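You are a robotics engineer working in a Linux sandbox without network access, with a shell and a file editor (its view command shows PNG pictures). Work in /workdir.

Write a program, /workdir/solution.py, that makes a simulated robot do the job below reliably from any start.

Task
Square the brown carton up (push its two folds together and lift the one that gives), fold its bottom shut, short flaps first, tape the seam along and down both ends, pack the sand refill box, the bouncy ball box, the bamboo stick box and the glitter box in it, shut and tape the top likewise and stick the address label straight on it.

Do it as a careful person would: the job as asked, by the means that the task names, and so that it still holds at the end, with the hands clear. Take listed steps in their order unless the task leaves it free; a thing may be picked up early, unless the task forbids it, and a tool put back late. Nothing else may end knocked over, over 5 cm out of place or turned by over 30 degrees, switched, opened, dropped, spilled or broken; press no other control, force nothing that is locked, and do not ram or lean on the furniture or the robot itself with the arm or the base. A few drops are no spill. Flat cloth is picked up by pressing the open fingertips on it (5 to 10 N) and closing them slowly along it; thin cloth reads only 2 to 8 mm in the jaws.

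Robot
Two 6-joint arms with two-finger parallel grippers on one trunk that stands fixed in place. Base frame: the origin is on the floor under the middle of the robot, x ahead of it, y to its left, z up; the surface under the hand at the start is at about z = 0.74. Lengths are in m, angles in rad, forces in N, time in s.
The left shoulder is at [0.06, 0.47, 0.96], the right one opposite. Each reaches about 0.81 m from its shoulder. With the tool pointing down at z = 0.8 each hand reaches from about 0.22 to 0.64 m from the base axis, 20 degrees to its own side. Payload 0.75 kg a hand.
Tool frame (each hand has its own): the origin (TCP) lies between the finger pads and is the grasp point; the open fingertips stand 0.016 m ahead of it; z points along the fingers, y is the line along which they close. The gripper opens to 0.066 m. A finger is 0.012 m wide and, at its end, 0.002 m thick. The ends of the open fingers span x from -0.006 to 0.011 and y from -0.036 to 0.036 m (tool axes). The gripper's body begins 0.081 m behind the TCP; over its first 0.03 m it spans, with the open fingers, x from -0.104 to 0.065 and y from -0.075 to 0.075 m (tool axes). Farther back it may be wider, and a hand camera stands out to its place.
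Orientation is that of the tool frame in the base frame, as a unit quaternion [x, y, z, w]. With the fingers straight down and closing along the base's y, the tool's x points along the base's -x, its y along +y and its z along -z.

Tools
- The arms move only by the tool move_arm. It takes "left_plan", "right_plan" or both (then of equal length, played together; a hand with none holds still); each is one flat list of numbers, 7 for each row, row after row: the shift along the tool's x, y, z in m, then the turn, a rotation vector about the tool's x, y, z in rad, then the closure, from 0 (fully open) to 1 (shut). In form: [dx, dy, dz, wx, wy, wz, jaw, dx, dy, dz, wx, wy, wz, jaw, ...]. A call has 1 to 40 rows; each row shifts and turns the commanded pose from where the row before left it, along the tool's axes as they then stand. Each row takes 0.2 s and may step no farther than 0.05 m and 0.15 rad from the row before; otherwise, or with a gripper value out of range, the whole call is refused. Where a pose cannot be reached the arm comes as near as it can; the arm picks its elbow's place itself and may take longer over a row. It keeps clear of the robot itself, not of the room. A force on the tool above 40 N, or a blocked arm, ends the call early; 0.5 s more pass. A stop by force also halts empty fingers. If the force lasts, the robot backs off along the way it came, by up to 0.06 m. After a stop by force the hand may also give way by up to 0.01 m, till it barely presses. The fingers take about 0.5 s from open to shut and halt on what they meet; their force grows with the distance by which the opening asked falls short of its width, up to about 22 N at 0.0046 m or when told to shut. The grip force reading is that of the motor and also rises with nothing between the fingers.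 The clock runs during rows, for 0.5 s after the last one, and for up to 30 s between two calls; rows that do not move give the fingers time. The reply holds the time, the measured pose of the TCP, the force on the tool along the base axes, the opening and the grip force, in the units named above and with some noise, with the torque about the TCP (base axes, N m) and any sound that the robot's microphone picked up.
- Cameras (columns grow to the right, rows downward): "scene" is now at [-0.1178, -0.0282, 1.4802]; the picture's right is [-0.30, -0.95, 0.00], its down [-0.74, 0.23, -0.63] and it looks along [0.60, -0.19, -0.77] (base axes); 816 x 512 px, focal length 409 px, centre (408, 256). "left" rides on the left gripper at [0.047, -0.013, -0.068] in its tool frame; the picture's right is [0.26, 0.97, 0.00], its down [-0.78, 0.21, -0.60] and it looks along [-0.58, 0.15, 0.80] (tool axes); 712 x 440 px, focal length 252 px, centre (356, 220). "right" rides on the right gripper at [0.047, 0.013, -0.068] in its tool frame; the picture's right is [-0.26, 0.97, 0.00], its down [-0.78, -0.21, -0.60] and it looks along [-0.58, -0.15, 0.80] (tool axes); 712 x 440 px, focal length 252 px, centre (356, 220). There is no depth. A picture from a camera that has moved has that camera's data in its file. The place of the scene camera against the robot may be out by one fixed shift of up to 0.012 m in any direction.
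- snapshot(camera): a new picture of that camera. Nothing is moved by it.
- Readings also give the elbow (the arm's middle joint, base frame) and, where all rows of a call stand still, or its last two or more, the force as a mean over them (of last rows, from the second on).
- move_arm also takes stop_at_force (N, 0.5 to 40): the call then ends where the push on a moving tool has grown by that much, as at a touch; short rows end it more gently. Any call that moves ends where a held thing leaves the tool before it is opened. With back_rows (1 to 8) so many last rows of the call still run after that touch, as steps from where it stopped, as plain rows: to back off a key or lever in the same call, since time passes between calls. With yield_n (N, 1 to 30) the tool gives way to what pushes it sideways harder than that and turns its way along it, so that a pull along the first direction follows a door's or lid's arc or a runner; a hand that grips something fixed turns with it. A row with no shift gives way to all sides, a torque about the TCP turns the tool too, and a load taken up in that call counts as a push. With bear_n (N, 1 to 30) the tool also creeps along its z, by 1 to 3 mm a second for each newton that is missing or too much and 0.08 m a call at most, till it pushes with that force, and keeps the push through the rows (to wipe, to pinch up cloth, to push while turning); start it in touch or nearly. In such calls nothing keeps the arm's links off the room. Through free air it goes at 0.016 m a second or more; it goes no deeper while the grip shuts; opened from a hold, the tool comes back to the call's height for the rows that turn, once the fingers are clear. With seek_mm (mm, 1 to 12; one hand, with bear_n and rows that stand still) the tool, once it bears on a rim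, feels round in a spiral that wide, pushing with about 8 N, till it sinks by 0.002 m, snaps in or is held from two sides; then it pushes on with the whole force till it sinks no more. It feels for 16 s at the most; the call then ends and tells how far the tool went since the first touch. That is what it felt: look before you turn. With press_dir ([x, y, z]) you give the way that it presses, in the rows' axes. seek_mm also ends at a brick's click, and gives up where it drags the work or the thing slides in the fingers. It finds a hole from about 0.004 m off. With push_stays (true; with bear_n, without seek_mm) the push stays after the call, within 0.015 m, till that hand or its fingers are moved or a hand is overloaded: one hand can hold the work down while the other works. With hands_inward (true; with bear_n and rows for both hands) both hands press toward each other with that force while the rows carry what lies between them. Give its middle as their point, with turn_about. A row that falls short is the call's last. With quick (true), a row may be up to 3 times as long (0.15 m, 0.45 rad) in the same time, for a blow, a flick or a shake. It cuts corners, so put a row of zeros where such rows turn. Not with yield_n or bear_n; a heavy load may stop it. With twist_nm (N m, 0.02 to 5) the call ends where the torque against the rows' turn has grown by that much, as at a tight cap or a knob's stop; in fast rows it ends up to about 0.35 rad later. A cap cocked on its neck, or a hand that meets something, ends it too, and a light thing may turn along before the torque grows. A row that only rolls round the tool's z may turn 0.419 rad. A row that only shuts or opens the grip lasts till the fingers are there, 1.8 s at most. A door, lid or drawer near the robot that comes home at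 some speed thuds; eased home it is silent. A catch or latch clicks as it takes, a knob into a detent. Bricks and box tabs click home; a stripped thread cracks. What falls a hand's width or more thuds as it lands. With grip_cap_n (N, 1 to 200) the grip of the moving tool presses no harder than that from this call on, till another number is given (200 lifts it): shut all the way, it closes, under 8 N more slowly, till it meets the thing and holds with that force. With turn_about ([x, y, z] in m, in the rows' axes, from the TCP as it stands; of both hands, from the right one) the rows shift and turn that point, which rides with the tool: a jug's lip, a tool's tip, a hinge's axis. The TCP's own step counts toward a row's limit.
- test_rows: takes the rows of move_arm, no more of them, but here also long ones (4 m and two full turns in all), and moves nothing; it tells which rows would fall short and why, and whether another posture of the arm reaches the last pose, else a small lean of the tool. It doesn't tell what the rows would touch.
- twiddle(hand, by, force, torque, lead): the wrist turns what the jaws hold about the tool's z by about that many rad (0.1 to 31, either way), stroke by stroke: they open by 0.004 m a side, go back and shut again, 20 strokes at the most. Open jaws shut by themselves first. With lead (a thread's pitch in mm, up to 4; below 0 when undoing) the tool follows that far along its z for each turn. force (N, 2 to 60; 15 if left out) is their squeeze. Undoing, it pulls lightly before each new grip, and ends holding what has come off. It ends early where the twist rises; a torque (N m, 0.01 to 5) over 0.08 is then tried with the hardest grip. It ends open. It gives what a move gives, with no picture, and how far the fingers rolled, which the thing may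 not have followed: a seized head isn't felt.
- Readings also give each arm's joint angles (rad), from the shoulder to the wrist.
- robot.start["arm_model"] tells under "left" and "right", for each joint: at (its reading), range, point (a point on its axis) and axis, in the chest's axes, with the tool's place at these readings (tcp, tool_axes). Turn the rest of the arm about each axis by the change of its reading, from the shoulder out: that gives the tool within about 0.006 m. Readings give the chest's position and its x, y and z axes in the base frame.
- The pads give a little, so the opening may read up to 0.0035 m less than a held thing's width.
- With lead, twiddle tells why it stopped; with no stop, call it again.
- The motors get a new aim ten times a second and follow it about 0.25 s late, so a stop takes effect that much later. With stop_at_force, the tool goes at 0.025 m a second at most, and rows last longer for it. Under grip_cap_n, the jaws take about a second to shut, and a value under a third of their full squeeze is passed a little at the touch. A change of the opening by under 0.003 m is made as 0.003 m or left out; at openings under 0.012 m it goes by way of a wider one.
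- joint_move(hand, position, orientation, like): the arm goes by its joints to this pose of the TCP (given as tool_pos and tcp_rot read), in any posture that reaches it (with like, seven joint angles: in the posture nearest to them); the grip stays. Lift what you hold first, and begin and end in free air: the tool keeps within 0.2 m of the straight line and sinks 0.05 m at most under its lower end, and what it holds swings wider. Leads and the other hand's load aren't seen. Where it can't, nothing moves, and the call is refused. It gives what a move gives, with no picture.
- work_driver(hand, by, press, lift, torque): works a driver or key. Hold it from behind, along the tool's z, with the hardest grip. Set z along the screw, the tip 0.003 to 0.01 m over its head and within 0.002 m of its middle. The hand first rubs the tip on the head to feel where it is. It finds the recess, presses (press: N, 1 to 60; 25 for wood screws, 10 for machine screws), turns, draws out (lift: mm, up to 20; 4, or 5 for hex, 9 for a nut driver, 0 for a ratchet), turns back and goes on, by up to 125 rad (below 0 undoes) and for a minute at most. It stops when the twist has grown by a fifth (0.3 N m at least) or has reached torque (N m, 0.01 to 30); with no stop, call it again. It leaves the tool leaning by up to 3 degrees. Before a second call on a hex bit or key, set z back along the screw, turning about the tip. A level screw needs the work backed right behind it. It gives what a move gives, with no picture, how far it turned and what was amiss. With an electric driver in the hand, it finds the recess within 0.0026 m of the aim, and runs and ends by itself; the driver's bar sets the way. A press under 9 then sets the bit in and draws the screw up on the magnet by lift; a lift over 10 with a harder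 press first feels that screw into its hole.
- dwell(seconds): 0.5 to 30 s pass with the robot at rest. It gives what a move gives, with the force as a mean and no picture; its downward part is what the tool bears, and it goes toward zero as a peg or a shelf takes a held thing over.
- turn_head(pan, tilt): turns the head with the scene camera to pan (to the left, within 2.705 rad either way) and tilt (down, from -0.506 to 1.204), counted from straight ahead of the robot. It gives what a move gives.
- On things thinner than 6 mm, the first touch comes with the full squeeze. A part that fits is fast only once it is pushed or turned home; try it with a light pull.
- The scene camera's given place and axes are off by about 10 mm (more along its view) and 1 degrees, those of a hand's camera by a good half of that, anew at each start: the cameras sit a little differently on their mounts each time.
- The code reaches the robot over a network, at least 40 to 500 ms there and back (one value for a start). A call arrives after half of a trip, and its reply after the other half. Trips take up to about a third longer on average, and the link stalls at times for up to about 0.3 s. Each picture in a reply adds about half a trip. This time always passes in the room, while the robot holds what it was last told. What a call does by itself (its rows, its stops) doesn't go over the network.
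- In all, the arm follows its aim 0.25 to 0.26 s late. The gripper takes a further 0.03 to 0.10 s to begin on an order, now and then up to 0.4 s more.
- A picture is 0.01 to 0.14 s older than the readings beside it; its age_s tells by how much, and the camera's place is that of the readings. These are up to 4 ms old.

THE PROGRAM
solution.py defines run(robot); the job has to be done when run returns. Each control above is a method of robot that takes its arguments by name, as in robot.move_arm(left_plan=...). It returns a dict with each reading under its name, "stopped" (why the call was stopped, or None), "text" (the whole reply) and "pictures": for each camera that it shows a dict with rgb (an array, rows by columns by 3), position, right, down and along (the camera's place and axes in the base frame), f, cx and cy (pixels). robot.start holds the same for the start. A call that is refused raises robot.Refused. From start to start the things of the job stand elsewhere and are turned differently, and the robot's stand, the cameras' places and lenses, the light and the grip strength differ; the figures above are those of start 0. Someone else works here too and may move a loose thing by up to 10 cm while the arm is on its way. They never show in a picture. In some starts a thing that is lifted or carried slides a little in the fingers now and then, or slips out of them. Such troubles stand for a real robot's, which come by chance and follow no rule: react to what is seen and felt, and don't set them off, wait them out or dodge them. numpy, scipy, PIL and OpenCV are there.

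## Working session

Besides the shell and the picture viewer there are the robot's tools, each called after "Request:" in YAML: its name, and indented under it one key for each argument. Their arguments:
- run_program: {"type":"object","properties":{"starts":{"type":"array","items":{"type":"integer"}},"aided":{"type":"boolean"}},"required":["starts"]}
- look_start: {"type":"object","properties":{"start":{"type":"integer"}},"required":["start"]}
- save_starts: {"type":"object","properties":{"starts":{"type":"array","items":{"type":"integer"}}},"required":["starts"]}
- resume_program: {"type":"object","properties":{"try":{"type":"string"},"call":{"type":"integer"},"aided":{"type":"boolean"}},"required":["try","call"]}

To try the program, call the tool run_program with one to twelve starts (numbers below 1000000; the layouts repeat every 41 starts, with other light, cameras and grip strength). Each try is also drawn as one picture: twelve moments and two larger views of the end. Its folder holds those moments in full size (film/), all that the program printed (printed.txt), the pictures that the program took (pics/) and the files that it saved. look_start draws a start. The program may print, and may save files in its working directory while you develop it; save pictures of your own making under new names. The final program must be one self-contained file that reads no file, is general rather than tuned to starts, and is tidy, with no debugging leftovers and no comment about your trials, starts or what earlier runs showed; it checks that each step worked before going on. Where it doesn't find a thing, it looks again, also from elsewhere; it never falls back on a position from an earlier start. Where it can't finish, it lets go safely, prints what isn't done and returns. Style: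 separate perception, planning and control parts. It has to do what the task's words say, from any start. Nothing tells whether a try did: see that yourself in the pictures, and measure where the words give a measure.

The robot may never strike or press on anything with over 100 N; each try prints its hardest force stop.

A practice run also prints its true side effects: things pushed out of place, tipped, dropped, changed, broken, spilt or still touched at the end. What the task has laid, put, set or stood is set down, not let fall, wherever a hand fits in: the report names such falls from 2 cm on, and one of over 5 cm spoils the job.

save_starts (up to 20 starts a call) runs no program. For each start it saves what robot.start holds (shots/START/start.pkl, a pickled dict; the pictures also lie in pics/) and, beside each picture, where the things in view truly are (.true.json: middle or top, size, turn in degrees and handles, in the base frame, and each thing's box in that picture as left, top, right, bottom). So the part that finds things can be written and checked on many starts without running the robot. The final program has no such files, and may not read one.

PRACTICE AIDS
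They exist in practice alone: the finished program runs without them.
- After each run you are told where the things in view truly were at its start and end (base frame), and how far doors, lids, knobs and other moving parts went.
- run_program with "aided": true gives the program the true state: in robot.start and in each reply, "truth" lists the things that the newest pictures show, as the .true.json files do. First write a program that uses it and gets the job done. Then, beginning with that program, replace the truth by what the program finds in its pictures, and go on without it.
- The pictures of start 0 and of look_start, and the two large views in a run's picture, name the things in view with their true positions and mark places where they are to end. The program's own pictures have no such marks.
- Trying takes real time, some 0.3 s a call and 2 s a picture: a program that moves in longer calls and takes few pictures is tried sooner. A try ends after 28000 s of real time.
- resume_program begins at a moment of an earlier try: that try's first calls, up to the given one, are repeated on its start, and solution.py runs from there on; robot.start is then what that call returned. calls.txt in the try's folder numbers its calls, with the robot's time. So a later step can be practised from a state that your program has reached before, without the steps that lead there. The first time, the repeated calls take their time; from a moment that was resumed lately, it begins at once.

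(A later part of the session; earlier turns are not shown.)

```bash
cd /workdir && sed -n 1,290p src/ways.py
```

```text
# ------------------------------------------------ planning: poses of the hands

PARKING = [level(x, y, STAND, 0) for x, y in product((-0.017, 0.081), (-0.055, 0.035))]
STACKS = [(SAND, 1), (BALL, -1), (BAMBOO, 1), (GLITTER, -1)]
WALL = LONG + BOARD
OVER_BENT, ASTRIDE = 133, 0.03
SQUEEZING_PLACE, SHUTTING_PLACE = level(0.385, -0.08, TABLE, 0), level(0.375, -0.115, TABLE, rad(126))
PACKING_PLACE, LABELLING_PLACE = level(0.38, -0.085, TABLE, rad(105)), level(0.37, -0.16, TABLE, rad(125))
RAISING_PLACE, TAPING_PLACE = level(0.39, -0.08, TABLE, rad(90)), level(0.37, -0.125, TABLE, rad(128))
EDGE_ENDS = [np.arange(8) ^ bit for bit in (1, 2, 4)]


def aside(q):
    """A posture out of the way and out of the picture, with the wrist much as it is at q."""
    return vec(0, -0.45, 2.15, q[3], np.sign(q[4]) * np.clip(abs(q[4]), 0.5, 1.3), q[5])


def at(p, R, point=(0, 0, TIP)):
    """The tool pose that puts a point of the tool, by default between the fingertips, at p."""
    return pose(np.asarray(p, float) - R @ point, R)


def leaning(toward, tilt, camera):
    """Axes of a tool that points down but for a lean, with its camera facing a given way."""
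    z = -EZ * np.cos(rad(tilt)) - unit(toward) * np.sin(rad(tilt))
    return axes(z, cross(z, camera))


def lifted(T, by):
    return shifted(T, by * EZ)


def backed(T, by):
    return T @ pose((0, 0, -by))


def best_merit(hand, poses, blocks):
    return max((merit for merit, _ in rate(hand, poses, blocks)), default=-1.0)


def survey_postures(hand, middle, blocks, q, count=6):
    """Postures, as unlike as can be, from which the hand's camera looks at its side of the things."""
    found, target = [], vec(middle[0], max(middle[1] + 0.07, 0) if hand == "left" else middle[1] - 0.03, TABLE)
    for azimuth, tilt, roll in product(rad(np.arange(0, 360, 45)), (12, 35, 52), rad(np.arange(0, 360, 40))):
        T = at(target, leaning(rot_z(azimuth) @ EX, tilt, rot_z(roll) @ EX), (-0.06, 0, 0.19))
        found += [p for p in postures(hand, T) if p[4] * q[4] > 0 and ease(p) > 0.7 and np.abs(p[[3, 5]]).max() < 2
                  and distances(arm_balls(hand, p), blocks).min() > 0.04]
    chosen, way = [], [q]
    for _ in range(min(count, len(found))):
        chosen.append(max(found, key=lambda p: min(np.linalg.norm((p - c) * (2, 2, 2, 1, 1.5, 0.6)) for c in chosen or [q])))
    while chosen:
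        way.append(chosen.pop(int(np.argmin([np.abs(c - way[-1]).max() for c in chosen]))))
    return way[1:]


def balls_in_hand(held, balls):
    return np.column_stack([apply(inv(held), balls[:, :3]), balls[:, 3]])


def box_balls(box):
    return np.array([[x * box.size[0] / 4, 0, 0, 0.022] for x in (-1, 1)])


def box_grips(box, leans, rolls=(0,)):
    """Grips across a box's width: the tool's pose on the lying box, and on the box once the pads have aligned it."""
    spot = vec(0, 0, box.size[2] / 2 - 0.018)
    for roll, lean, half in product(rolls, leans, (0, np.pi)):
        R = leaning(EX, lean, EX)
        yield at(spot, rot_z(half) @ rot_x(rad(roll)) @ R), at(spot, R)


def plan_transfer(box, hands, grips, spots, pick_blocks, place_blocks):
    """The best way to take a box to one of the spots, as (merit, hand, grip, held, spot)."""
    best, best_worth = None, -np.inf
    for i, ((grip, held), hand) in enumerate(product(grips, hands)):
        if 1 - 0.02 * i <= best_worth:
            break
        taken = box.frame @ grip
        merit = best_merit(hand, [lifted(taken, 0.07), taken], pick_blocks)
        for spot in spots:
            if merit - 0.02 * i > best_worth:
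                put = lifted(spot, box.size[2] / 2) @ held
                both = min(merit, best_merit(hand, [lifted(put, 0.08), put], place_blocks))
                if both - 0.02 * i > best_worth:
                    best, best_worth = (both, hand, grip, held, spot), both - 0.02 * i
    return best


def nudge_runs(box, shift):
    """Options for pressing shut fingers on a box and sliding it."""
    top = apply(box.frame, (0, 0, box.size[2] / 2))
    for tilt, azimuth, camera in product((30, 50, 10), rad((180, 135, 225)), (1, -1)):
        toward = rot_z(azimuth) @ EX
        first = at(top, leaning(toward, tilt, -camera * toward))
        yield [first] + steps(first, shifted(first, shift), 0.01), [backed(first, 0.04), first, shifted(first, shift)]


def nudge_merit(room, name, grips, spots, shift):
    """How well a box can be slid by `shift` and then be taken."""
    box = room.boxes[name]
    way = [Box(shifted(box.frame, s * shift), box.size) for s in np.linspace(0.25, 1, 6)]
    outline = np.vstack([(b.corners() + b.corners()[k] * s) / (1 + s) for b in way for k in EDGE_ENDS for s in (0, 1)])
    merit = min(clearance(outline, room.blocks(name, "table")) / 0.005, room.inside_table(way[-1].corners()) / 0.01)
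    if merit > 0:
        merit = min(merit, plan_transfer(way[-1], HANDS, grips, spots, room.blocks(name, "table"), room.blocks(name))[0])
    return merit


def flat_outline(ground):
    s = np.linspace(-1, 1, 15)[:, None]
    rim = np.vstack([sign * e + s * f for sign in (1, -1) for e, f in ((EX, EY), (EY, EX))])
    return apply(ground, rim * (HIGH + FLAP, LONG + WIDE + BOARD, 0) + (0, -WIDE, 0.005))


def drag_runs(way):
    """Options for pressing open fingers on the flat carton and sliding it along a close run of places."""
    for tilt, toward, yaw in product((0, 25), (1, -1), (0, np.pi, np.pi / 2, -np.pi / 2)):
        if tilt or toward > 0:
            press = at((0, -0.09, 2 * BOARD), rot_z(yaw) @ leaning(toward * EX, tilt, EX))
            run = [ground @ press for ground in way]
            yield run, [lifted(run[0], 0.05), *run[::3], run[-1], lifted(run[-1], 0.05)]


def poke(ground, hand, y, z, tilt=17):
    """Open fingertips against a fold of the lying carton."""
    out = SIDE[hand] * EY
    if hand == "left":
        return ground @ at((0, y + 0.0115, z), leaning(out, tilt, out), (0.006, 0, TIP))
    return ground @ at((0, y, z), leaning(out, tilt, out), (-0.006, 0, TIP))


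def bend(ground, skew, out=0.0):
    """The right hand at the upper right fold of the lying carton, opened by `skew` degrees."""
    s = rad(skew)
    return poke(ground, "right", -WALL - 2 * WIDE * np.cos(s) - out, 2 * WIDE * np.sin(s) - 0.0105)


def squeeze_runs(ground):
    left, right = partial(poke, ground, "left"), partial(poke, ground, "right")
    return ([left(0.113, 0.06), left(0.111, -0.01), left(0.09, -0.012), left(0.1, -0.005, 40), left(0.13, 0.03, 35)],
            [right(-0.26, 0.06), right(-0.256, 0.005), right(-0.21, 0.005), bend(ground, 40), bend(ground, 80)])


def straddle(ground, flip, skew):
    """The right hand astride the upper right fold: one fingertip on the top wall, the other on the end wall."""
    s, tilt = rad(skew), np.interp(skew, (90, OVER_BENT), (40, 22))
    depth = ASTRIDE * np.sin(rad(tilt)) - BOARD
    lower = vec(0, -WALL - 2 * WIDE * np.cos(s) + depth * min(1 / np.tan(s), np.tan(rad(tilt))), BOARD + 2 * WIDE * np.sin(s) - depth)
    return ground @ at(lower + ASTRIDE / 2 * rot_x(rad(tilt)) @ EY, leaning(-EY, tilt, flip * EX))


def stop_at_fold(ground, out, z):
    return poke(ground, "left", WALL + out, z, 42)


def bending_options(ground, skew):
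    def own(flip):
        return [backed(straddle(ground, flip, skew), 0.04)] + [straddle(ground, flip, s) for s in (skew, 60, 92, OVER_BENT)]

    return {"left": [(None, [stop_at_fold(ground, *spot) for spot in ((0.01, 0.04), (0, 0.003), (0.05, 0.03), (0.13, 0.07))])],
            "right": [(flip, own(flip)) for flip in (1, -1)]}


def carton_room(carton, blocks):
    corners = carton.panels()
    return clearance([corners + s * (corners[:, k] - corners) for s in (0.25, 0.5, 0.75, 1) for k in EDGE_ENDS], blocks)


def squeeze_merit(room, ground):
    """How well the flat carton can be squared up and stood up where it lies."""
    blocks, outline = room.blocks("carton", "table"), flat_outline(ground)
    merit = min(clearance(outline, blocks) / 0.015, 2 + room.inside_table(outline) / 0.03)
    for skew in (35, 65, 92, 110, OVER_BENT):
        if merit > 0:
            merit = min(merit, carton_room(Carton.lying_on(ground, rad(skew)), blocks) / 0.015)
    for hand, run in zip(HANDS, squeeze_runs(ground)):
        if merit > 0:
            merit = min(merit, best_merit(hand, run, blocks), choose(hand, bending_options(ground, 30)[hand], blocks)[0])
    if merit > 0.25:
        for hand, options in standing_up(Carton.lying_on(ground, np.pi / 2), SHUTTING_PLACE).items():
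            merit = min(merit, 0.2 + choose(hand, options, blocks)[0])
    return merit


def best_place(merit_of, places, enough=0.7):
    """The first of the places that is good enough, or else the best."""
    best = (-np.inf, None)
    for place in places:
        best = max(best, (merit_of(place), place), key=lambda k: k[0])
        if best[0] >= enough:
            break
    return best


def places_round(place, z, spans):
    """Level frames at height z round a preferred one, the nearest first."""
    grid = sorted(product((0, 1, -1, 2, -2), repeat=3), key=lambda k: np.dot(k, k))
    return [level(place[0, 3] + i * spans[0], place[1, 3] + j * spans[1], z, yaw_of(place) + rad(k * spans[2])) for i, j, k in grid]


def drag_way(room, start, goal):
    """Places through which the flat carton passes the other things with the most room."""
    blocks = room.blocks("carton", "table")

    def room_along(grounds):
        return min(clearance(flat_outline(ground), blocks) for ground in through(grounds, 0.02, 0.1))

    ways = [[start, goal]]
    for s, dx, dy in product((0.5, 0.15, 0.85), (0, -0.03, -0.06), (0, 0.04, -0.04, 0.08)):
        ways.append([start, shifted(pose(blend(start, goal, 0.5)[:3, 3], blend(start, goal, s)[:3, :3]), (dx, dy, 0)), goal])
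    enough = min(0.01, clearance(flat_outline(start), blocks) - 0.002)
    return best_place(room_along, ways, enough)[1]


class Clamp:
    """One hand's part in carrying the carton between open fingertips on its end walls.

    The way lists (carton, share of the way that is done). `roll` turns the hand about the carton's length, away from
    its +z end, and `leans` tilt it toward that side, from the start to the end.
    """

    SQUEEZE = {"left": 0.005, "right": 0.014}

    def __init__(self, hand, way, height, roll, flip, *leans):
        up = rot_x(rad(roll)) @ EZ

        def hold(carton, share, out):
            b, s = rad(np.interp(share, np.linspace(0, 1, len(leans)), leans)), SIDE[hand]
            wall = carton.frame @ pose((s * LONG, 0, height), rot_z(carton.skew - np.pi / 2))
            R = axes(-s * EX * np.cos(b) - up * np.sin(b), flip * cross(EX, up))
            return wall @ at((s * (BOARD + max(out, 0) + 0.006 * abs(np.sin(b))), 0, 0), R), s * min(out, 0) * carton.frame[:3, 0]

        self.before = [shifted(*hold(*way[0], out)) for out in (0.032, 0.012)]
        self.run = [shifted(*hold(*stage, -self.SQUEEZE[hand])) for stage in way]
        self.after = [shifted(*hold(*way[-1], out)) for out in (0.012, 0.035)]

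    def option(self):
        return self, [self.before[0], *self.run[::2], self.after[1]]


def clamps(way, height, left, right):
    """Each hand's options for a carry; `left` and `right` list (roll, flip, leans)."""
    return {hand: [Clamp(hand, way, height, *kind).option() for kind in kinds] for hand, kinds in zip(HANDS, (left, right))}


def staged(frames, skews):
    """A close run through four frames, each with the share that is done of the way from the second to the third."""
    rise, cross_over, sink = (steps(A, B, 0.02, 0.08) for A, B in zip(frames, frames[1:]))
    way = ([(T, 0) for T in frames[:1] + rise] + [(T, (i + 1) / len(cross_over)) for i, T in enumerate(cross_over)]
           + [(T, 1) for T in sink])
    return [(Carton(T, np.interp(share, (0, 1), skews)), share) for T, share in way]


def standing_up(carton, place):
    frame, goal = carton.frame, level(*place[:2, 3], ON_FLAPS + 0.001, yaw_of(place))
    way = staged([frame, lifted(frame, ON_FLAPS + 0.031 - frame[2, 3]), lifted(goal, 0.03), goal], (carton.skew, np.pi / 2))
    return clamps(way, 0, [(45, 1, 16), (45, 1, 26)], [(-45, 1, -16, 16), (-45, 1, -28, 16), (-45, 1, -30, 30)])


def carried_to(frame, place):
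    """The frame, moved level to a place's x, y and yaw."""
    return level(*place[:2, 3], frame[2, 3], yaw_of(place)) @ pose(R=rot_z(-yaw_of(frame)) @ frame[:3, :3])


def raising_merit(room, place):
    """How well the squared carton can be stood up when it lies at a place."""
    carton, blocks = Carton(carried_to(room.carton.frame, place), room.carton.skew), room.blocks("carton", "table")
    merit = 0.5 + carton_room(carton, blocks) / 0.02
    for hand, options in standing_up(carton, SHUTTING_PLACE).items():
        if merit > 0:
            merit = min(merit, choose(hand, options, blocks)[0])
    return merit


def turning_over(carton, place):
    depth = 0.033
    first, last = carton.frame @ pose((0, 0, -depth)), level(*place[:2, 3], ON_BOTTOM + depth + 0.002, yaw_of(place))
    way = []
    for s in np.linspace(0, 1, 45):
        share = np.clip((s - 0.15) / 0.7, 0, 1)
        axis = blend(first, last, share)
        axis[2, 3] = np.interp(s, (0, 0.15, 0.4, 0.6, 0.85, 1),
                               (first[2, 3], first[2, 3] + 0.04, 0.905, 0.905, last[2, 3] + 0.04, last[2, 3]))
        way.append((Carton(axis @ pose(R=rot_x(-np.pi * np.clip((s - 0.1) / 0.8, 0, 1))) @ pose((0, 0, depth))), share))
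    return clamps(way, -depth, [(0, 1, 34, 6, -28), (0, 1, 34, 30, -38), (0, 1, 46, 14, -32)], [(0, 1, 46, 38, -24), (0, 1, 40, 25, -30)])


LEVEL_CLAMPS = [(0, flip, lean) for lean, flip in product((45, 35, 55), (1, -1))]
```

```bash
cd /workdir && cat src/ctl.py
```

```text
# ----------------------------------------------------------------- control

ROW_SHIFT, ROW_TURN, ROWS_PER_CALL = 0.048, 0.145, 40


def read_pose(reading, hand):
    return pose(reading[hand + "_tool_pos"], Rotation.from_quat(reading[hand + "_tcp_rot"]).as_matrix())


class Arm:
    """One arm: its calibration, and the lead that its commands need to make up for joint friction."""

    def __init__(self, hand, reading):
        self.hand = hand
        self.offset = np.zeros(6)
        self.command = read_pose(reading, hand)
        self.aim = joints_of(reading, hand)
        self.side = np.zeros(6)
        self.bias = np.zeros(6)
        self.load = None
        self.jaw = 0.0 if reading[hand + "_opening"] > 0.06 else 1.0

    def lag(self, q, side):
        """Reading minus command of each joint when it has last moved to the given side."""
        T, elbow, wrist, _ = chain(self.hand, q)
        out = rot_z(q[0])[:, 0]
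        moment = 9.81 * out @ (0.775 * elbow + 1.125 * wrist + 0.07 * T[:3, 2] - 1.9 * SHOULDER[self.hand])
        rising = vec(-3.5, -18 + 1.2 * moment, -10, -1, 0, -4)
        falling = vec(2.5, 4.3 * moment - 1, 4.5, 7, 9, 3.5)
        return 0.0005 * ((1 + side) * rising + (1 - side) * falling) + self.bias

    def lead(self, q):
        """The pose to command so that the joints truly come to q."""
        self.side = np.clip(self.side + (q - self.aim) / 0.002, -1, 1)
        self.aim = q
        return forward(self.hand, q - self.offset - self.lag(q, self.side))


class Rig:
    """Both arms, moved by true poses in the base frame."""

    def __init__(self, robot):
        self.robot = robot
        self.reading = robot.start if "left_tool_pos" in robot.start else robot.dwell(seconds=0.5)
        self.arms = {h: Arm(h, self.reading) for h in HANDS}
        self.sounds = ""

    def joints(self, hand):
        return joints_of(self.reading, hand) + self.arms[hand].offset

    def pose(self, hand):
        """Where the tool truly is."""
        q = joints_of(self.reading, hand)
        return read_pose(self.reading, hand) @ inv(forward(hand, q)) @ forward(hand, self.joints(hand))

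    def aim(self, hand):
        """Where the tool was last sent."""
        return forward(hand, self.arms[hand].aim)

    def force(self, hand):
        return np.array(self.reading[hand + "_force"])

    def opening(self, hand):
        return self.reading[hand + "_opening"]

    def listen(self):
        """What was heard since this was last asked."""
        heard, self.sounds = self.sounds, ""
        return heard

    def wait(self, seconds):
        self.reading = self.robot.dwell(seconds=seconds)

    def set_offset(self, hand, offset):
        arm = self.arms[hand]
        arm.aim, arm.offset = arm.aim + offset - arm.offset, np.array(offset)

    def solve(self, hand, poses):
        """Joint angles along a run of poses."""
        q, out = self.arms[hand].aim, []
        for T in poses:
            q = inverse(hand, T, q, margin=0.0)
            if q is None:
                raise Trouble(f"the {hand} hand cannot reach {np.round(T[:3, 3], 2)}")
            out.append(q)
        return out

    def sweep(self, hand, *goals):
        """Joint angles along straight lines in joint space through the goals."""
        q, out = self.arms[hand].aim, []
        for goal in goals:
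            if np.abs(goal - q).max() < 1e-4 and out:
                continue
            fine = [forward(hand, q + (goal - q) * s) for s in np.linspace(0, 1, 13)]
            widest = np.max([gap(A, B) for A, B in zip(fine, fine[1:])], axis=0) * 12
            n = int(np.ceil(max(widest[0] / 0.042, widest[1] / 0.135, np.abs(goal - q).max() / 0.2, 1)))
            out += [q + (goal - q) * (i + 1) / n for i in range(n)]
            q = goal
        return out

    def play(self, left=None, right=None, persist=False):
        """Run joint paths, both together. Returns why the run was stopped, or None.

        A run goes on where bare fingers have only slid off something; with `persist` also after a stop by force.
        """
        paths = {h: list(p) for h, p in zip(HANDS, (left, right)) if p is not None}
        n = max(map(len, paths.values()))
        last, rows = {h: self.arms[h].command for h in paths}, []
        for i in range(n):
            goal = {h: self.arms[h].lead(p[min(i, len(p) - 1)]) for h, p in paths.items()}
            parts = max(len(steps(last[h], goal[h], ROW_SHIFT, ROW_TURN)) for h in paths)
            rows += [{h: blend(last[h], goal[h], (k + 1) / parts) for h in paths} for k in range(parts)]
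            last = goal
        for _ in range(3):
            stopped, rows = self._run(rows)
            bare = stopped and "left the tool" in stopped and all(self.arms[h].load is None for h in paths)
            if not (bare or persist and stopped and "force" in stopped):
                break
            parts = max(len(steps(self.arms[h].command, rows[0][h], 0.012, 0.06)) for h in paths)
            rows = [{h: blend(self.arms[h].command, rows[0][h], (k + 1) / parts) for h in paths} for k in range(parts)] + rows[1:]
        if not stopped:
            for hand, path in paths.items():
                self.arms[hand].aim = path[-1]
        return stopped

    def _run(self, rows):
        """Why the rows were stopped, if they were, and those that are left."""
        for i in range(0, len(rows), ROWS_PER_CALL):
            stopped = self._call(rows[i:i + ROWS_PER_CALL])
            if stopped:
                row = re.search(r"row (\d+)", stopped)
                return stopped, rows[min(i + (int(row[1]) - 1 if row else 0), len(rows) - 1):]
        return None, []

    def _call(self, rows):
        plans, moved = {}, list(rows[0])
        for hand in moved:
            arm, plan = self.arms[hand], []
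            for row in rows:
                step = inv(arm.command) @ row[hand]
                plan += [*step[:3, 3], *turn_of(step[:3, :3]), arm.jaw]
                arm.command = row[hand]
            plans[hand + "_plan"] = [float(v) for v in plan]
        self.reading = self.robot.move_arm(**plans)
        self.sounds += "".join(line for line in self.reading["text"].splitlines() if "heard" in line)
        stopped = self.reading["stopped"]
        behind = np.max([gap(read_pose(self.reading, h), self.arms[h].command) for h in moved], axis=0)
        if not stopped and (behind[0] > 0.07 or behind[1] > 0.25):
            stopped = "the arm fell short"
        if stopped:
            self._recover(moved)
        return stopped

    def _recover(self, moved):
        """A stop leaves the commands of both arms unknown: send the moved hands to where they are, and the other to its aim."""
        aims = {hand: self.joints(hand) if hand in moved else self.arms[hand].aim for hand in HANDS}
        for hand, arm in self.arms.items():
            arm.command, arm.aim, arm.side = read_pose(self.reading, hand), self.joints(hand), np.zeros(6)
            with suppress(Trouble):
                self.jump(hand, aims[hand])

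    def go(self, left=None, right=None, shift=0.03, angle=0.12, persist=False):
        """Move in straight lines to a pose, or through a list of poses; both hands keep in step."""
        runs = {h: [self.aim(h)] + (T if isinstance(T, list) else [T]) for h, T in zip(HANDS, (left, right)) if T is not None}
        poses = {h: [] for h in runs}
        for i in range(1, min(map(len, runs.values()))):
            n = max(len(steps(run[i - 1], run[i], shift, angle)) for run in runs.values())
            for h, run in runs.items():
                poses[h] += [blend(run[i - 1], run[i], (k + 1) / n) for k in range(n)]
        return self.play(**{h: self.solve(h, run) for h, run in poses.items()}, persist=persist)

    def travel(self, blocks, left=None, right=None):
        """Take the arms to the given joint angles by ways that keep clear of the obstacles and of each other."""
        now, failure = {h: self.arms[h].aim for h in HANDS}, None
        goals = {h: q for h, q in zip(HANDS, (left, right)) if q is not None and np.abs(q - now[h]).max() > 1e-3}
        for order in (list(goals), list(goals)[::-1]):
            stand, ways = dict(now), {}
            try:
                for hand in order:
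                    other = HANDS[hand == "left"]
                    ways[hand] = free_way(hand, now[hand], goals[hand], blocks,
                                          arm_balls(other, stand[other], self.arms[other].load), self.arms[hand].load)
                    stand[hand] = goals[hand]
                break
            except Trouble as why:
                ways, failure = None, why
        if ways is None:
            raise failure
        if len(ways) == 2 and all(now[h][4] * goals[h][4] > 0 for h in HANDS):
            paths = {h: self.sweep(h, *ways[h][1:]) for h in HANDS}
            together = [[arm_balls(h, paths[h][min(i, len(paths[h]) - 1)], self.arms[h].load) for h in HANDS]
                        for i in range(max(map(len, paths.values())))]
            if min(separation(*pair) for pair in together) > min(0.03, separation(*together[-1]) - 0.005):
                return self._unhindered(self.play(**paths))
        for hand, corners in ways.items():
            if corners[0][4] * corners[-1][4] < 0:
                self._unhindered(self.play(**{hand: self.sweep(hand, *corners[1:3])}))
                self.jump(hand, corners[3])
                corners = corners[3:]
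            self._unhindered(self.play(**{hand: self.sweep(hand, *corners[1:])}))

    @staticmethod
    def _unhindered(stopped):
        if stopped:
            raise Trouble("an arm was stopped on its way")

    def begin(self, blocks, work_blocks, options, goals):
        """Choose each hand's best option (key, poses), travel to its first pose and return the keys.

        `goals` holds joint angles for a hand that has no options.
        """
        keys, goals = {}, dict(goals)
        for hand, own in options.items():
            merit, keys[hand], goals[hand] = choose(hand, own, work_blocks, self.arms[hand].aim)
            if merit <= -0.25:
                raise Trouble(f"the {hand} hand cannot get at its work")
        self.travel(blocks, **goals)
        return keys

    def press(self, hand, poses, point, force):
        """Follow a close run of poses while a point of the tool pushes with a force, or with one for each pose."""
        forces = np.broadcast_to(force, (len(poses), 3))
        return self.play(**{hand: [pushing(hand, q, point, f) for q, f in zip(self.solve(hand, poses), forces)]})

    def jump(self, hand, q):
        """Let the robot take the arm by its joints to q, also into another posture."""
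        arm = self.arms[hand]
        before, T = (arm.aim, arm.side), arm.lead(q)
        like = np.insert((q - arm.offset) * JOINT_SIGN[hand], 2, 0.0)
        try:
            self.reading = self.robot.joint_move(hand=hand, position=T[:3, 3].tolist(), like=like.tolist(),
                                                 orientation=Rotation.from_matrix(T[:3, :3]).as_quat().tolist())
        except self.robot.Refused as why:
            arm.aim, arm.side = before
            raise Trouble(f"the {hand} arm cannot change its posture: {why}")
        arm.command = read_pose(self.reading, hand) if self.reading["stopped"] else T

    def settle(self, *hands, within=0.0015, tries=2):
        """In free air, bring the hands onto their aims and learn what the joints lag."""
        for _ in range(tries):
            paths = {}
            for hand in hands:
                arm, q = self.arms[hand], self.joints(hand)
                if np.dot(gap(self.pose(hand), self.aim(hand)), (1, 0.05)) > within:
                    miss = arm.aim - q
                    arm.bias = np.clip(arm.bias - 0.7 * miss * (np.abs(arm.side) > 0.9), -0.012, 0.012)
                    arm.side = np.where(np.abs(miss) > 0.0015, np.sign(miss), arm.side)
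                    paths[hand] = [arm.aim]
            if not paths:
                return
            self.play(**paths)

    def grip(self, left=None, right=None):
        """Set the fingers' opening in m and wait for them."""
        paths = {}
        for hand, width in zip(HANDS, (left, right)):
            if width is not None:
                self.set_jaw(hand, width)
                paths[hand] = [self.arms[hand].aim] * 2
        return self.play(**paths)

    def set_jaw(self, hand, width):
        """Set the fingers' opening in m for the next move."""
        self.arms[hand].jaw = float(np.clip(1 - width / JAW_SPAN, 0, 1))
```

```bash
cd /workdir && cat lg.sh; cat src/dev.py | head -150; ./lg.sh 079_start21 2 3 220 | head -120
```

```text
#!/bin/bash
# ./lg.sh RUN FROMSTEP TOSTEP
awk -v a=$2 -v b=${3:-$2} '/^## [0-9]/{s=$2} s>=a && s<=b' runs/$1/log.txt | sed "s/'//g; s/ 0\.[0-9]s sup/ sup/; s/ up1.00//; s/carton at//; s/pics [0-9]* //; s/heard: //" | cut -c1-${4:-150}


# ================================================================ development only
import os, json, pickle, signal, threading, builtins, time, traceback
np.set_printoptions(precision=3, suppress=True, linewidth=200)
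MOCK = 'MOCK' in os.environ; STEP = [0]
CFG = dict(resume=None, stop=None, watch=3000, truth=False, rescue=False, verbose=(), keep=False, extra=False)
def print(*a, **k):
    if MOCK: builtins.print(*a, **k)
    else:
        with open('log.txt', 'a') as f: builtins.print(*a, **k, file=f)
import sys, types
if __name__ != 'solution':
    _m = sys.modules['solution'] = types.ModuleType('solution')
    for _k, _v in list(globals().items()):
        if isinstance(_v, type) and _v.__module__ == __name__: _v.__module__ = 'solution'; setattr(_m, _k, _v)
def watchdog(seconds):
    def bark(*a): raise SystemError('watchdog')
    signal.signal(signal.SIGALRM, bark); signal.alarm(int(seconds))
    t = threading.Timer(seconds + 30, lambda: os._exit(3)); t.daemon = True; t.start()
OFFS = {12: ((16,-1,-12,-50,15,25), (-14,0,-7,31,20,4)), 21: ((11,-9,5,-67,-28,-71), (8,-13,26,13,-66,30)), 24: ((-9,8,-17,41,20,-82), (-13,-4,1,24,4,24))}
def which(robot):
    p = vec(*robot.start['left_tool_pos'])
    for n in range(200):
        f = f'/workdir/shots/{n}/start.pkl'
        if os.path.exists(f) and np.linalg.norm(pickle.load(open(f, 'rb'))['left_tool_pos'] - p) < 0.002: return n
def mm(v): return '[' + ' '.join('%.0f' % x for x in np.ravel(v) * 1000) + ']'
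def nn(v): return '[' + ' '.join('%.0f' % x for x in np.ravel(v)) + ']'
def describe(c):
    F = c.frame
    return 'at%s yaw%.0f up%.2f th%.0f fl%s%s' % (mm(F[:3, 3]), deg(yaw_of(F)), F[2, 2], deg(c.skew), nn(c.flaps[0]), '' if np.abs(c.flaps[1]).max() < 4 or c.flaps[1].min() > 86 else nn(c.flaps[1]))
WALLS = ('left', 'front', 'right', 'back')
def true_carton(things, flipped=False, skew=None, flaps=None):
    D = {t['name']: t for t in things if t['name'].startswith('brown carton') and 'inside' not in t['name']}
    th = [t['now'] if 'back' not in k else 180 - t['now'] for k, t in D.items() if k.endswith('wall')]
    th = rad(th[0]) if th else skew
    fl = np.zeros((2, 4)) if flaps is None else np.array(flaps)
    if flipped: fl = fl[::-1][:, [0, 3, 2, 1]]
    names = []
    for k, w in enumerate(WALLS):
        names.append('brown carton' + ('' if w == 'front' else f' {w} wall'))
        for e, end in enumerate(('bottom', 'top')):
            names.append(f'brown carton {w} {end} flap')
            if names[-1] in D: fl[e, k] = D[names[-1]]['now']
    M = Carton(np.eye(4), th, fl).panels().mean(axis=1)
    P = np.array([m for m, n in zip(M, names) if n in D]); Q = np.array([D[n]['centre'] for n in names if n in D])
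    if len(P) < 3: return None
    R = Rotation.align_vectors(Q - Q.mean(0), P - P.mean(0))[0].as_matrix(); F = pose(Q.mean(0) - R @ P.mean(0), R)
    if F[2, 2] < -0.5: F, fl = F @ pose(R=rot_x(np.pi)), fl[::-1][:, [0, 3, 2, 1]]
    return Carton(F, th, fl)
def true_box(t):
    F = level(*t['centre'], rad(t['yaw'] + 90)); return Box(F, BOX_SIZES[t['name']])
def true_gun(t): return level(*t['handles'][0], rad(t['yaw']))
def true_label(t):
    yaw = wrap(rad(t['yaw'] + 90), np.pi); return level(*t['centre'], yaw)
class Spy:
    def __init__(s, robot): s.r, s.n, s.start, s.Refused, s.t, s.pics = robot, 0, robot.start, robot.Refused, robot.start.get('t', 0), 0
    def __getattr__(s, k):
        def call(**kw):
            s.n += 1
            o = getattr(s.r, k)(**kw); s.last = o; s.t = o.get('t', s.t); s.pics += k == 'snapshot'
            if k == 'snapshot' and not MOCK:
                pic = o['pictures'][kw['camera']]; job = s.job
                rec = dict(camera=kw['camera'], n=s.n, step=s.step, tag=[f.name for f in traceback.extract_stack()][-7:-1], reading={a: b for a, b in {**job.rig.reading, **o}.items() if a not in ('pictures', 'text')}, loads={h: job.rig.arms[h].load for h in HANDS}, pic={a: b for a, b in pic.items() if a != 'rgb'},
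                           room=job.room.__dict__, offsets={h: job.rig.arms[h].offset for h in HANDS}, jpg=cv2.imencode('.png', np.asarray(pic['rgb']))[1] if CFG['keep'] else None)
                with open('looks.pkl', 'ab') as f: pickle.dump(rec, f)
            for l in o.get('text', '').split('\n'):
                if 'heard' in l and not MOCK: print('   t%.1f' % s.t, l)
            if 'out of reach' in o.get('text', ''): print('   t%.1f' % s.t, [l[:200] for l in o['text'].split('\n') if 'out of reach' in l])
            if o.get('stopped'): print('   t%.1f STOP' % s.t, o['stopped'][:110])
            return o
        return call
def hands(rig):
    return ' '.join('%s%se%sF%so%.0f' % (h[0], mm(apply(rig.pose(h), (0, 0, TIP))), mm(rig.pose(h)[:3, 3] - rig.aim(h)[:3, 3]), nn(rig.force(h)), rig.opening(h) * 1000) for h in HANDS)
def BOUNDS(n): return pickle.load(open('/workdir/v/bounds.pkl', 'rb'))[n]
class TruthEyes:
    def __init__(s, robot, rig, room): s.robot, s.rig, s.room, s.seen, s.flipped = robot, rig, room, {}, False
    def snap(s, c='scene'):
        o = s.robot.snapshot(camera=c); s.now = o.get('truth') or []; s.seen.update({t['name']: t for t in s.now}); return s.now
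    def survey(s, stand_back):
        n = which(s.robot); room = s.room
        if not MOCK and CFG['stop'] != 1:
            for h, o in zip(HANDS, OFFS[n]): s.rig.set_offset(h, vec(*o) / 1000)
        s.seen = {t['name']: t for c in ('scene', 'left', 'right') for t in json.load(open(f'/workdir/shots/{n}/pics/000_{c}.true.json'))['things']}
        room.carton = true_carton(s.seen.values()); room.boxes = {n: true_box(s.seen[n]) for n in BOX_SIZES if n in s.seen}
        room.feeder = true_label(s.seen['address label']); room.table_front, room.leaflet_front, room.table_left = BOUNDS(n)
        room.carton = Carton.lying_on(level(*room.carton.ground()[:2, 3], TABLE, yaw_of(room.carton.ground())), room.carton.skew)
        stand_back()
        if not MOCK: s.robot.turn_head(pan=-0.15, tilt=1.0); s.snap()
        room.gun = true_gun(s.seen['red tape gun']) if 'red tape gun' in s.seen else level(0.32 + 0.11 * (n * 7 % 10) / 10, min(-0.36 - 0.28 * (n * 3 % 7) / 6, room.carton.frame[1, 3] - 0.3), GUN_Z, rad(n * 17 % 45 - 22))
        if CFG['stop'] == 1:
            for h in HANDS:
                P = survey_postures(h, room.carton.frame[:3, 3], room.blocks(), s.rig.arms[h].aim)
                for q in P: s.rig.travel(room.blocks(), **{h: q}); s.snap(h)
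                stand_back()
            s.snap()
    def shows(s, *a): return True
    def shut_on_top(s, c): return False
    def everything(s): s.carton()
    def label_on(s, rim): return np.eye(4)
    def label_in_hand(s, hold): return 0.0
    def label_waits(s): return False
    def carton(s, skews=(), flaps=(), others=(), least=0.4):
        old = s.room.carton
        if MOCK:
            if skews and skews[0] < 10: s.room.carton = Carton.lying_on(old.ground(), rad(30))
            return s.room.carton
        if CFG['extra']: s.snap('left'); s.snap('right')
        c = true_carton(s.snap(), old.frame[2, 3] < ON_BOTTOM + 0.02 and old.frame[2, 2] > 0.5, old.skew, old.flaps)
        print('t%.0f' % s.robot.t, 'carton', describe(c), hands(s.rig))
        if c.frame[2, 2] > 0.95: c.frame = level(*c.frame[:3, 3], yaw_of(c.frame))
        elif abs(c.frame[2, 2]) < 0.1: c = Carton.lying_on(level(*c.ground()[:2, 3], TABLE, yaw_of(c.ground())), c.skew)
        s.room.carton = c; return c
    def box(s, name, camera='scene'):
        old = s.room.boxes[name]
        if not MOCK and name in [t['name'] for t in s.snap(camera)]:
            b = true_box(s.seen[name])
            if gap(b.frame, old.frame)[1] > np.pi / 2: b.frame = b.frame @ level(0, 0, 0, np.pi)
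            s.room.boxes[name] = b; print('t%.0f' % s.robot.t, name, mm(b.frame[:3, 3]), 'moved', mm(b.frame[:3, 3] - old.frame[:3, 3]), '%.0f' % deg(gap(b.frame, old.frame)[1]))
        return s.room.boxes[name]
    def gun(s, camera='scene'):
        if not MOCK: s.snap(camera); s.room.gun = true_gun(s.seen['red tape gun'])
        return s.room.gun
    def feeder(s):
        if not MOCK: s.snap('left')
        return s.room.feeder
    def grip_on_gun(s, grip):
        if not MOCK:
            s.snap('right'); g = s.seen['red tape gun']; G = s.rig.pose('right') @ inv(GUN_GRIP)
            print('   gun in hand', mm(G[:3, :3].T @ (g['centre'] - apply(G, [0.0938, 0.0169, 0]))), mm(G[:3, :3].T @ (g['handles'][0] - G[:3, 3])))
        return grip
RealEyes = Eyes
def err(A, B, p=2 * np.pi): return mm((A - B)[:3, 3]) + '%.1f' % deg(wrap(yaw_of(A) - yaw_of(B), p))
class CheckedEyes(RealEyes):
    def view(s, camera, *a):
        v = RealEyes.view(s, camera, *a); t = s.robot.last.get('truth') or []
        s.now = {**getattr(s, 'now', {}), **{a['name']: a for a in t}}; s.cams = getattr(s, 'cams', '') + camera[0]; return v
    def followed(s, name, views, models, find, least=0.4):
        s.sup = -1; m = RealEyes.followed(s, name, views, models, find, least); s.sup = m.support(views); return m
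    def fresh(s): s.now, s.cams, s.t0 = {}, '', time.process_time()
    def head(s): return 't%.0f %s %.1fs sup%.2f' % (s.robot.t, s.cams, time.process_time() - s.t0, s.sup)
    def survey(s, sb):
        s.fresh(); RealEyes.survey(s, sb); r, T = s.room, s.now
        print('survey', s.cams, mm(s.calibration), mm([r.table_front, r.leaflet_front, r.table_left]), describe(r.carton))
        if T: print('  err', err(r.carton.ground(), true_carton(T.values()).ground()), *[err(A, f(T[k])) for k, A, f in (('red tape gun', r.gun, true_gun), ('address label', r.feeder, true_label)) if k in T], *[err(b.frame, true_box(T[k]).frame, np.pi) for k, b in r.boxes.items() if k in T])
    def shows(s, name, box):
        s.fresh(); r = RealEyes.shows(s, name, box); t = s.now.get(name)
        print('t%.0f' % s.robot.t, s.cams, name[:6], 'shows', r, t and mm(s.room.carton.frame[:3, :3].T @ (t['centre'] - box.frame[:3, 3])) + 'tilt %s' % t.get('tilt')); return r
    def label_in_hand(s, hold):
        s.fresh(); r = RealEyes.label_in_hand(s, hold); t = s.now.get('address label'); F = s.rig.pose('left') @ inv(hold)
## 2 square the carton up: t150 call 93 real 323
t158 slr sup0.91 [448 -160 746] yaw90 up-0.00 th2 fl[0 0 -0 0] err [12 1 -0]0.8 th-0 [0 0 0 0] 
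t171 slr sup0.96 [449 -140 780] yaw90 up-0.00 th30 fl[0 0 -0 0] err [11 1 -1]1.0 th-0 [0 0 0 0] 
t179 slr sup0.93 [451 -144 773] yaw91 up0.00 th25 fl[0 0 -0 0] err [11 1 -0]0.7 th-0 [0 0 0 0] 
t184 slr sup0.93 [451 -144 773] yaw91 up0.00 th25 fl[0 0 -0 0] err [11 1 -0]0.8 th-0 [0 0 0 0] 
   t195.9 STOP stopped in row 4 (right hand): the held thing left the tool; the commanded pose is now the measured one
t225 slr 1.1s sup0.84 [453 48 769] yaw89 up-0.00 th22 fl[0 1 0 0] err [9 1 -0]0.7 th-0 [0 -1 0 0] 
!! TROUBLE t225 square the carton up the right hand cannot get at its work [bend_over:2136, reach_carton:1940, reach:1934, begin:1825]
t234 s sup0.96 [452 48 769] yaw89 up-0.00 th22 fl[0 1 -0 0] err [9 2 0]0.6 th1 [0 -1 0 0] 
t234 s sup0.89 gun moved [-2 1 0]-1.9 err [17 1 0]0.6
t234 s sup0.90 sand r [-11 -55 851] moved [6 0 0]-0.4 err [14 -5 0]0.6
t234 s sup0.88 glitte [-18 39 849] moved [-1 4 0]0.3 err [13 -5 0]0.3
t234 s sup0.80 bouncy [88 -55 850] moved [7 -0 0]0.3 err [13 -3 0]1.3
t234 s sup0.85 bamboo [88 32 848] moved [7 -3 0]-0.5 err [18 -3 0]0.5
!! TROUBLE t234 square the carton up the right hand cannot get at its work [bend_over:2136, reach_carton:1940, reach:1934, begin:1825]
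t242 s sup0.96 [452 48 769] yaw89 up-0.00 th22 fl[0 1 -0 0] err [9 2 0]0.6 th1 [0 -1 0 0] 
t242 s sup0.89 gun moved [-0 0 0]-0.0 err [17 1 0]0.6
t242 s sup0.90 sand r [-11 -55 851] moved [0 -0 0]-0.0 err [14 -5 0]0.6
t242 s sup0.88 glitte [-18 39 849] moved [-0 -0 0]0.0 err [13 -5 0]0.3
t242 s sup0.84 bouncy [96 -56 850] moved [8 -0 0]0.5 err [21 -4 0]1.7
t242 s sup0.82 bamboo [88 32 848] moved [0 0 0]0.1 err [18 -3 0]0.6
!! TROUBLE t242 square the carton up the right hand cannot get at its work [bend_over:2136, reach_carton:1940, reach:1934, begin:1825]
t250 s sup0.96 [452 48 769] yaw89 up-0.00 th22 fl[0 1 -0 0] err [9 2 0]0.7 th1 [0 -1 0 0] 
t250 s sup0.89 gun moved [-0 -0 0]-0.0 err [17 1 0]0.6
t250 s sup0.90 sand r [-11 -55 851] moved [0 -0 0]0.0 err [14 -5 0]0.6
t250 s sup0.88 glitte [-18 39 849] moved [-0 -0 0]0.0 err [13 -5 0]0.3
t250 s sup0.84 bouncy [96 -56 850] moved [0 0 0]0.0 err [21 -4 0]1.8
t250 s sup0.82 bamboo [88 32 848] moved [-0 -0 0]0.0 err [18 -3 0]0.6
!! TROUBLE t250 square the carton up the right hand cannot get at its work [bend_over:2136, reach_carton:1940, reach:1934, begin:1825]
t257 s sup0.96 [452 48 769] yaw89 up-0.00 th22 fl[0 1 -0 0] err [9 2 0]0.7 th1 [0 -1 0 0] 
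t257 s sup0.89 gun moved [0 -0 0]0.0 err [17 1 0]0.7
t257 s sup0.90 sand r [-11 -55 851] moved [-0 0 0]-0.0 err [14 -5 0]0.6
t257 s sup0.88 glitte [-18 39 849] moved [-0 -0 0]-0.0 err [13 -5 0]0.3
t257 s sup0.84 bouncy [96 -56 850] moved [-0 -0 0]0.0 err [21 -4 0]1.8
t257 s sup0.82 bamboo [88 32 848] moved [-0 -0 0]-0.0 err [18 -3 0]0.5
```

```bash
cd /workdir && sed -n 150,233p src/dev.py | cut -c1-420; sed -n 284,303p src/job.py; grep -n "def pushing" -A16 src/*.py; sed -n 1,75p src/world.py
```

```text
        s.fresh(); r = RealEyes.label_in_hand(s, hold); t = s.now.get('address label'); F = s.rig.pose('left') @ inv(hold)
        print('t%.0f' % s.robot.t, 'label in hand', r and '%.1f' % r, 'true', t and '%.1f' % deg(wrap(yaw_of(true_label(t)) - yaw_of(F), np.pi)) + mm(apply(inv(F), t['centre'])) + ' tilt %s' % t.get('tilt')); return r
    def label_on(s, rim):
        s.fresh(); r = RealEyes.label_on(s, rim); t = s.now.get('address label')
        print('t%.0f' % s.robot.t, s.cams, 'label on', r is not None and err(r, np.eye(4), np.pi), 'true', t and err(inv(rim) @ true_label(t), np.eye(4), np.pi) + ' tilt %s' % t.get('tilt')); return r
    def carton(s, skews=(), flaps=(), others=(), least=0.4):
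        s.fresh(); old = s.room.carton; c = None
        try: c = RealEyes.carton(s, skews, flaps, others, least)
        except Trouble:
            if not (s.now and CFG['rescue']): raise
        t = true_carton(s.now.values(), old.frame[2, 3] < ON_BOTTOM + 0.02 and old.frame[2, 2] > 0.5, old.skew, old.flaps) if s.now else None
        if t is None:
            if c is None: raise Trouble('lost')
            print(s.head(), 'carton', describe(c)); return c
        A, B = (k and (k.ground() if t.lies() else k.frame) for k in (c, t))
        bad = c is None or np.linalg.norm((A - B)[:2, 3]) > 0.014 or abs(wrap(yaw_of(A) - yaw_of(B))) > rad(5) or abs(c.skew - t.skew) > rad(7) or (len(flaps) and np.abs(c.flaps - t.flaps)[0, flaps].max() > 15)
        print(s.head(), 'carton', describe(t), 'err', c and err(A, B) + ' th%.0f ' % deg(c.skew - t.skew) + nn(c.flaps[0] - t.flaps[0]), 'BAD' * bool(bad))
        if bad and CFG['rescue']:
            if t.frame[2, 2] > 0.95: t.frame = level(*t.frame[:2, 3], old.frame[2, 3], yaw_of(t.frame))
            elif abs(t.frame[2, 2]) < 0.1: t = Carton.lying_on(level(*t.ground()[:2, 3], TABLE, yaw_of(t.ground())), t.skew)
            s.room.carton = c = t
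        return c
    def box(s, name):
        s.fresh(); old = s.room.boxes[name]; b = RealEyes.box(s, name)
        print(s.head(), name[:6], mm(b.frame[:3, 3]), 'moved', err(b.frame, old.frame), 'err', name in s.now and err(b.frame, true_box(s.now[name]).frame, np.pi)); return b
    def gun(s):
        s.fresh(); old = s.room.gun; g = RealEyes.gun(s); print(s.head(), 'gun moved', err(g, old), 'err', 'red tape gun' in s.now and err(g, true_gun(s.now['red tape gun']))); return g
    def feeder(s):
        s.fresh(); old = s.room.feeder; g = RealEyes.feeder(s); print(s.head(), 'label moved', err(g, old), 'err', 'address label' in s.now and err(g, true_label(s.now['address label']))); return g
    def grip_on_gun(s, grip):
        s.fresh(); new = RealEyes.grip_on_gun(s, grip); G = s.rig.pose('right') @ inv(new); g = s.now.get('red tape gun'); e = ''
        if g:
            c, h = G[:3, :3].T @ (g['centre'] - apply(G, [0.0938, 0.0169, 0])), G[:3, :3].T @ (g['handles'][0] - G[:3, 3])
            e = 'true tilt %.1f (world %d) roller off %s' % (deg(np.arctan2(new[0, 2], -new[2, 2]) + (h[2] - c[2]) / 0.0938), g['tilt'], mm(h + (c - h) * vec(0, 2.5, 2.5)))
        print('t%.0f' % s.robot.t, 'gun in hand: tilt %.1f at' % deg(np.arctan2(new[0, 2], -new[2, 2])), mm(new[:3, 3]), 'o%.0f f%.0f' % (1000 * s.rig.opening('right'), s.rig.reading['right_grasp_force']), e)
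        return new
_roll = Taping.roll
def _logged_roll(s, *keys, **k):
    r = _roll(s, *keys, **k)
    if not MOCK: print('t%.0f' % s.rig.robot.t, 'roll', mm(s.key[:2]), nn(s.key[2:]), 'at', mm(s.where()), 'sh%.0f' % (s.shift * 1000), 'defl', mm(s.rim[:3, :3].T @ (apply(s.rig.pose('right'), s.roller) - apply(s.rig.aim('right'), s.roller))), mm(s.rim[:3, :3].T @ (s.rig.pose('left') - s.rig.aim('left'))[:3, 3]), r)
    return r
Taping.roll = _logged_roll
_play = Rig.play
def _logged_play(s, *a, **k):
    r = _play(s, *a, **k)
    if s.verbose and not MOCK:
        extra = ''
        if s.verbose > 1:
            o = s.robot.snapshot(camera='scene'); c = true_carton(o['truth'], False, np.pi / 2); extra = describe(c) if c else ''
            if s.robot.step == 15: extra = [(t['centre'], t['yaw'], t['tilt'], t['size']) for t in o['truth'] if t['name'] == 'address label']
        print('  t%.1f' % s.robot.t, hands(s), extra)
    return r
Rig.play, Rig.verbose = _logged_play, 0
_choose = choose
def run(robot):
    global Eyes
    watchdog(CFG['watch']); t0 = time.time()
    Eyes = TruthEyes if CFG['truth'] else CheckedEyes
    robot = Spy(robot); job = robot.job = Job(robot); todo = job.steps(); first = 0; saved = {}
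    if CFG['resume'] and not MOCK:
        for run_name in CFG['resume']:
            D = pickle.load(open(f'/workdir/runs/{run_name}/states.pkl', 'rb'))
            miss = {i: abs(d['t'] - robot.t) + 100 * np.abs(d['q'] - joints_of(job.rig.reading, 'left')).max() for i, d in D.items()}
            first = min(miss, key=miss.get)
            if miss[first] < 3: break
        else: raise SystemError('no state')
        saved = {i: d for i, d in D.items() if i <= first}; d = pickle.loads(D[first]['state']); robot.n = D[first]['n'] + robot.n
        for h in HANDS: job.rig.arms[h].__dict__.update(d['arms'][h])
        job.room.__dict__.update(d['room']); job.__dict__.update(d['job']); job.eyes.__dict__.update(d['eyes'])
    for i, (name, step) in enumerate(todo):
        if i < first: continue
        keep = lambda o, *skip: {k: v for k, v in o.__dict__.items() if k not in ('robot', 'rig', 'room', 'eyes')}
        if not MOCK:
            saved[i] = dict(t=robot.t, n=robot.n, q=joints_of(job.rig.reading, 'left'), state=pickle.dumps(dict(arms={h: a.__dict__ for h, a in job.rig.arms.items()}, room=job.room.__dict__, job=keep(job), eyes=keep(job.eyes))))
            pickle.dump(saved, open('states.pkl', 'wb'))
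        print('## %d %s: t%.0f call %d pics %d real %.0f' % (i, name, robot.t, robot.n, robot.pics, time.time() - t0))
        if CFG['stop'] is not None and i >= CFG['stop']: return
        robot.step = STEP[0] = i; job.rig.verbose = dict(CFG['verbose']).get(i, 0)
        def logged():
            try: step()
            except job.troubles as why:
                print('!! TROUBLE t%.0f' % robot.t, name, why, [f'{f.name}:{f.lineno}' for f in traceback.extract_tb(why.__traceback__)][2:]); raise
        if job.attempt(logged): return
    print('## done t%.0f call %d real %.0f' % (robot.t, robot.n, time.time() - t0))
        self.eyes.carton(skews=(40, 72, 88, 104))

    def square_up(self):
        higher = 0.0
        for _ in range(5):
            if self.room.carton.skew > rad(12):
                break
            self.place_flat()
            higher += self.squeeze(higher)
            higher = higher if abs(higher) < 0.0042 else -0.4 * higher
        for seconds in (18, 15, 30):
            if not rad(12) < self.room.carton.skew < rad(81):
                break
            self.bend_over(seconds)
        if self.room.carton.skew < rad(74):
            raise Trouble("the carton does not come square")

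    # carrying the carton

    def carry(self, clamps_for):
src/plan.py:127:def pushing(hand, q, point, force):
src/plan.py-128-    """The aim with which a point of the tool, held up at posture q, pushes with a force."""
src/plan.py-129-    T, elbow, wrist, joint_axes = chain(hand, q)
src/plan.py-130-    levers = apply(T, point) - np.array([SHOULDER[hand]] * 2 + [elbow] + [wrist] * 3)
src/plan.py-131-    return q + np.cross(joint_axes, levers) @ force / STIFFNESS


# ------------------------------------------------------- model of the things

TABLE, STAND = 0.74, 0.833
BOARD, FLAP = 0.0035, 0.07
LONG, WIDE, HIGH = 0.1, 0.07, 0.0505  # half the carton's inner sizes
ON_FLAPS, ON_BOTTOM = TABLE + HIGH + FLAP, TABLE + HIGH + BOARD / 2  # height of the standing carton's middle
SHORT_FLAPS, LONG_FLAPS = [0, 2], [1, 3]
SAND, BALL, BAMBOO, GLITTER = "sand refill box", "bouncy ball box", "bamboo stick box", "glitter box"
BOX_SIZES = {SAND: (0.08, 0.05, 0.036), BALL: (0.08, 0.05, 0.034), BAMBOO: (0.074, 0.044, 0.03),
             GLITTER: (0.07, 0.046, 0.032)}
LABEL_HALF, LABEL_Z, PINCHED = vec(0.057, 0.038, 0), 0.815, 0.013
LABEL_BALLS = np.array([[0, 0, 0.06, 0.04], [0, 0, 0.09, 0.045]])
ROLLER, ROLLER_RADIUS = vec(0.235, -0.0335, 0), 0.012  # in the gun's frame, whose origin is the handle's middle
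ROLL, ROLL_RADIUS = vec(0.129, 0.0272, 0), 0.053
GUN_Z, GUN_PINCH = 0.769, vec(0.05, 0, 0.004)
GUN_GRIP = pose(GUN_PINCH, axes((np.sin(rad(40)), 0, -np.cos(rad(40))), -EY))
GUN_BALLS = np.array([[-0.045, 0, 0, 0.02], [0.0, 0, 0, 0.02], [0.05, 0, 0, 0.02], [0.12, 0.02, 0, 0.04],
                      [0.15, 0.03, 0, 0.04], [0.18, -0.015, 0, 0.035], [0.225, -0.025, 0, 0.028]])
CORNERS = np.array(list(product((-1, 1), repeat=3)), float)


def block(frame, low, high):
    """A box-shaped obstacle between two corners in a frame: the way into its own frame, and its half sizes."""
    low, high = np.array(low, float), np.array(high, float)
    packed = inv(frame @ pose((low + high) / 2))
    packed[3, :3] = (high - low) / 2
    return packed


class Box:
    """A box that lies on a face; x runs along its length and z points up."""

    def __init__(self, frame, size):
        self.frame, self.size = frame, np.array(size, float)

    def corners(self):
        return apply(self.frame, CORNERS * self.size / 2)

    def block(self):
        return block(self.frame, -self.size / 2, self.size / 2)


class Carton:
    """The carton. Its frame lies in the tube's middle, x along the long walls and z toward the near or upper end.

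    `skew` is the angle between the long walls and the end walls. `flaps` holds how far the flaps of the +x, +y, -x
    and -y wall are folded inward, first at the +z end and then at the other.
    """

    LYING = np.column_stack([EY, -EZ, -EX])

    def __init__(self, frame, skew=np.pi / 2, flaps=None):
        self.frame, self.skew = frame, skew
        self.flaps = np.zeros((2, 4)) if flaps is None else np.array(flaps, float)

    @staticmethod
    def lying_on(ground, skew):
        """The carton on its long wall, whose middle is at `ground`; y there points to the lower fold."""
        return Carton(ground @ pose((0, -WIDE * np.cos(skew), BOARD + WIDE * np.sin(skew)), Carton.LYING), skew)

    def lies(self):
        return self.frame[2, 2] < 0.5

    def ground(self):
        return self.frame @ inv(Carton.lying_on(np.eye(4), self.skew).frame)

    def rim(self):
        return self.frame @ pose(HIGH * EZ)

    def contains(self, point):
        return (np.abs(apply(inv(self.frame), point)) < (LONG, WIDE, HIGH)).all()

    def with_flaps(self, short=None, long=None):
```

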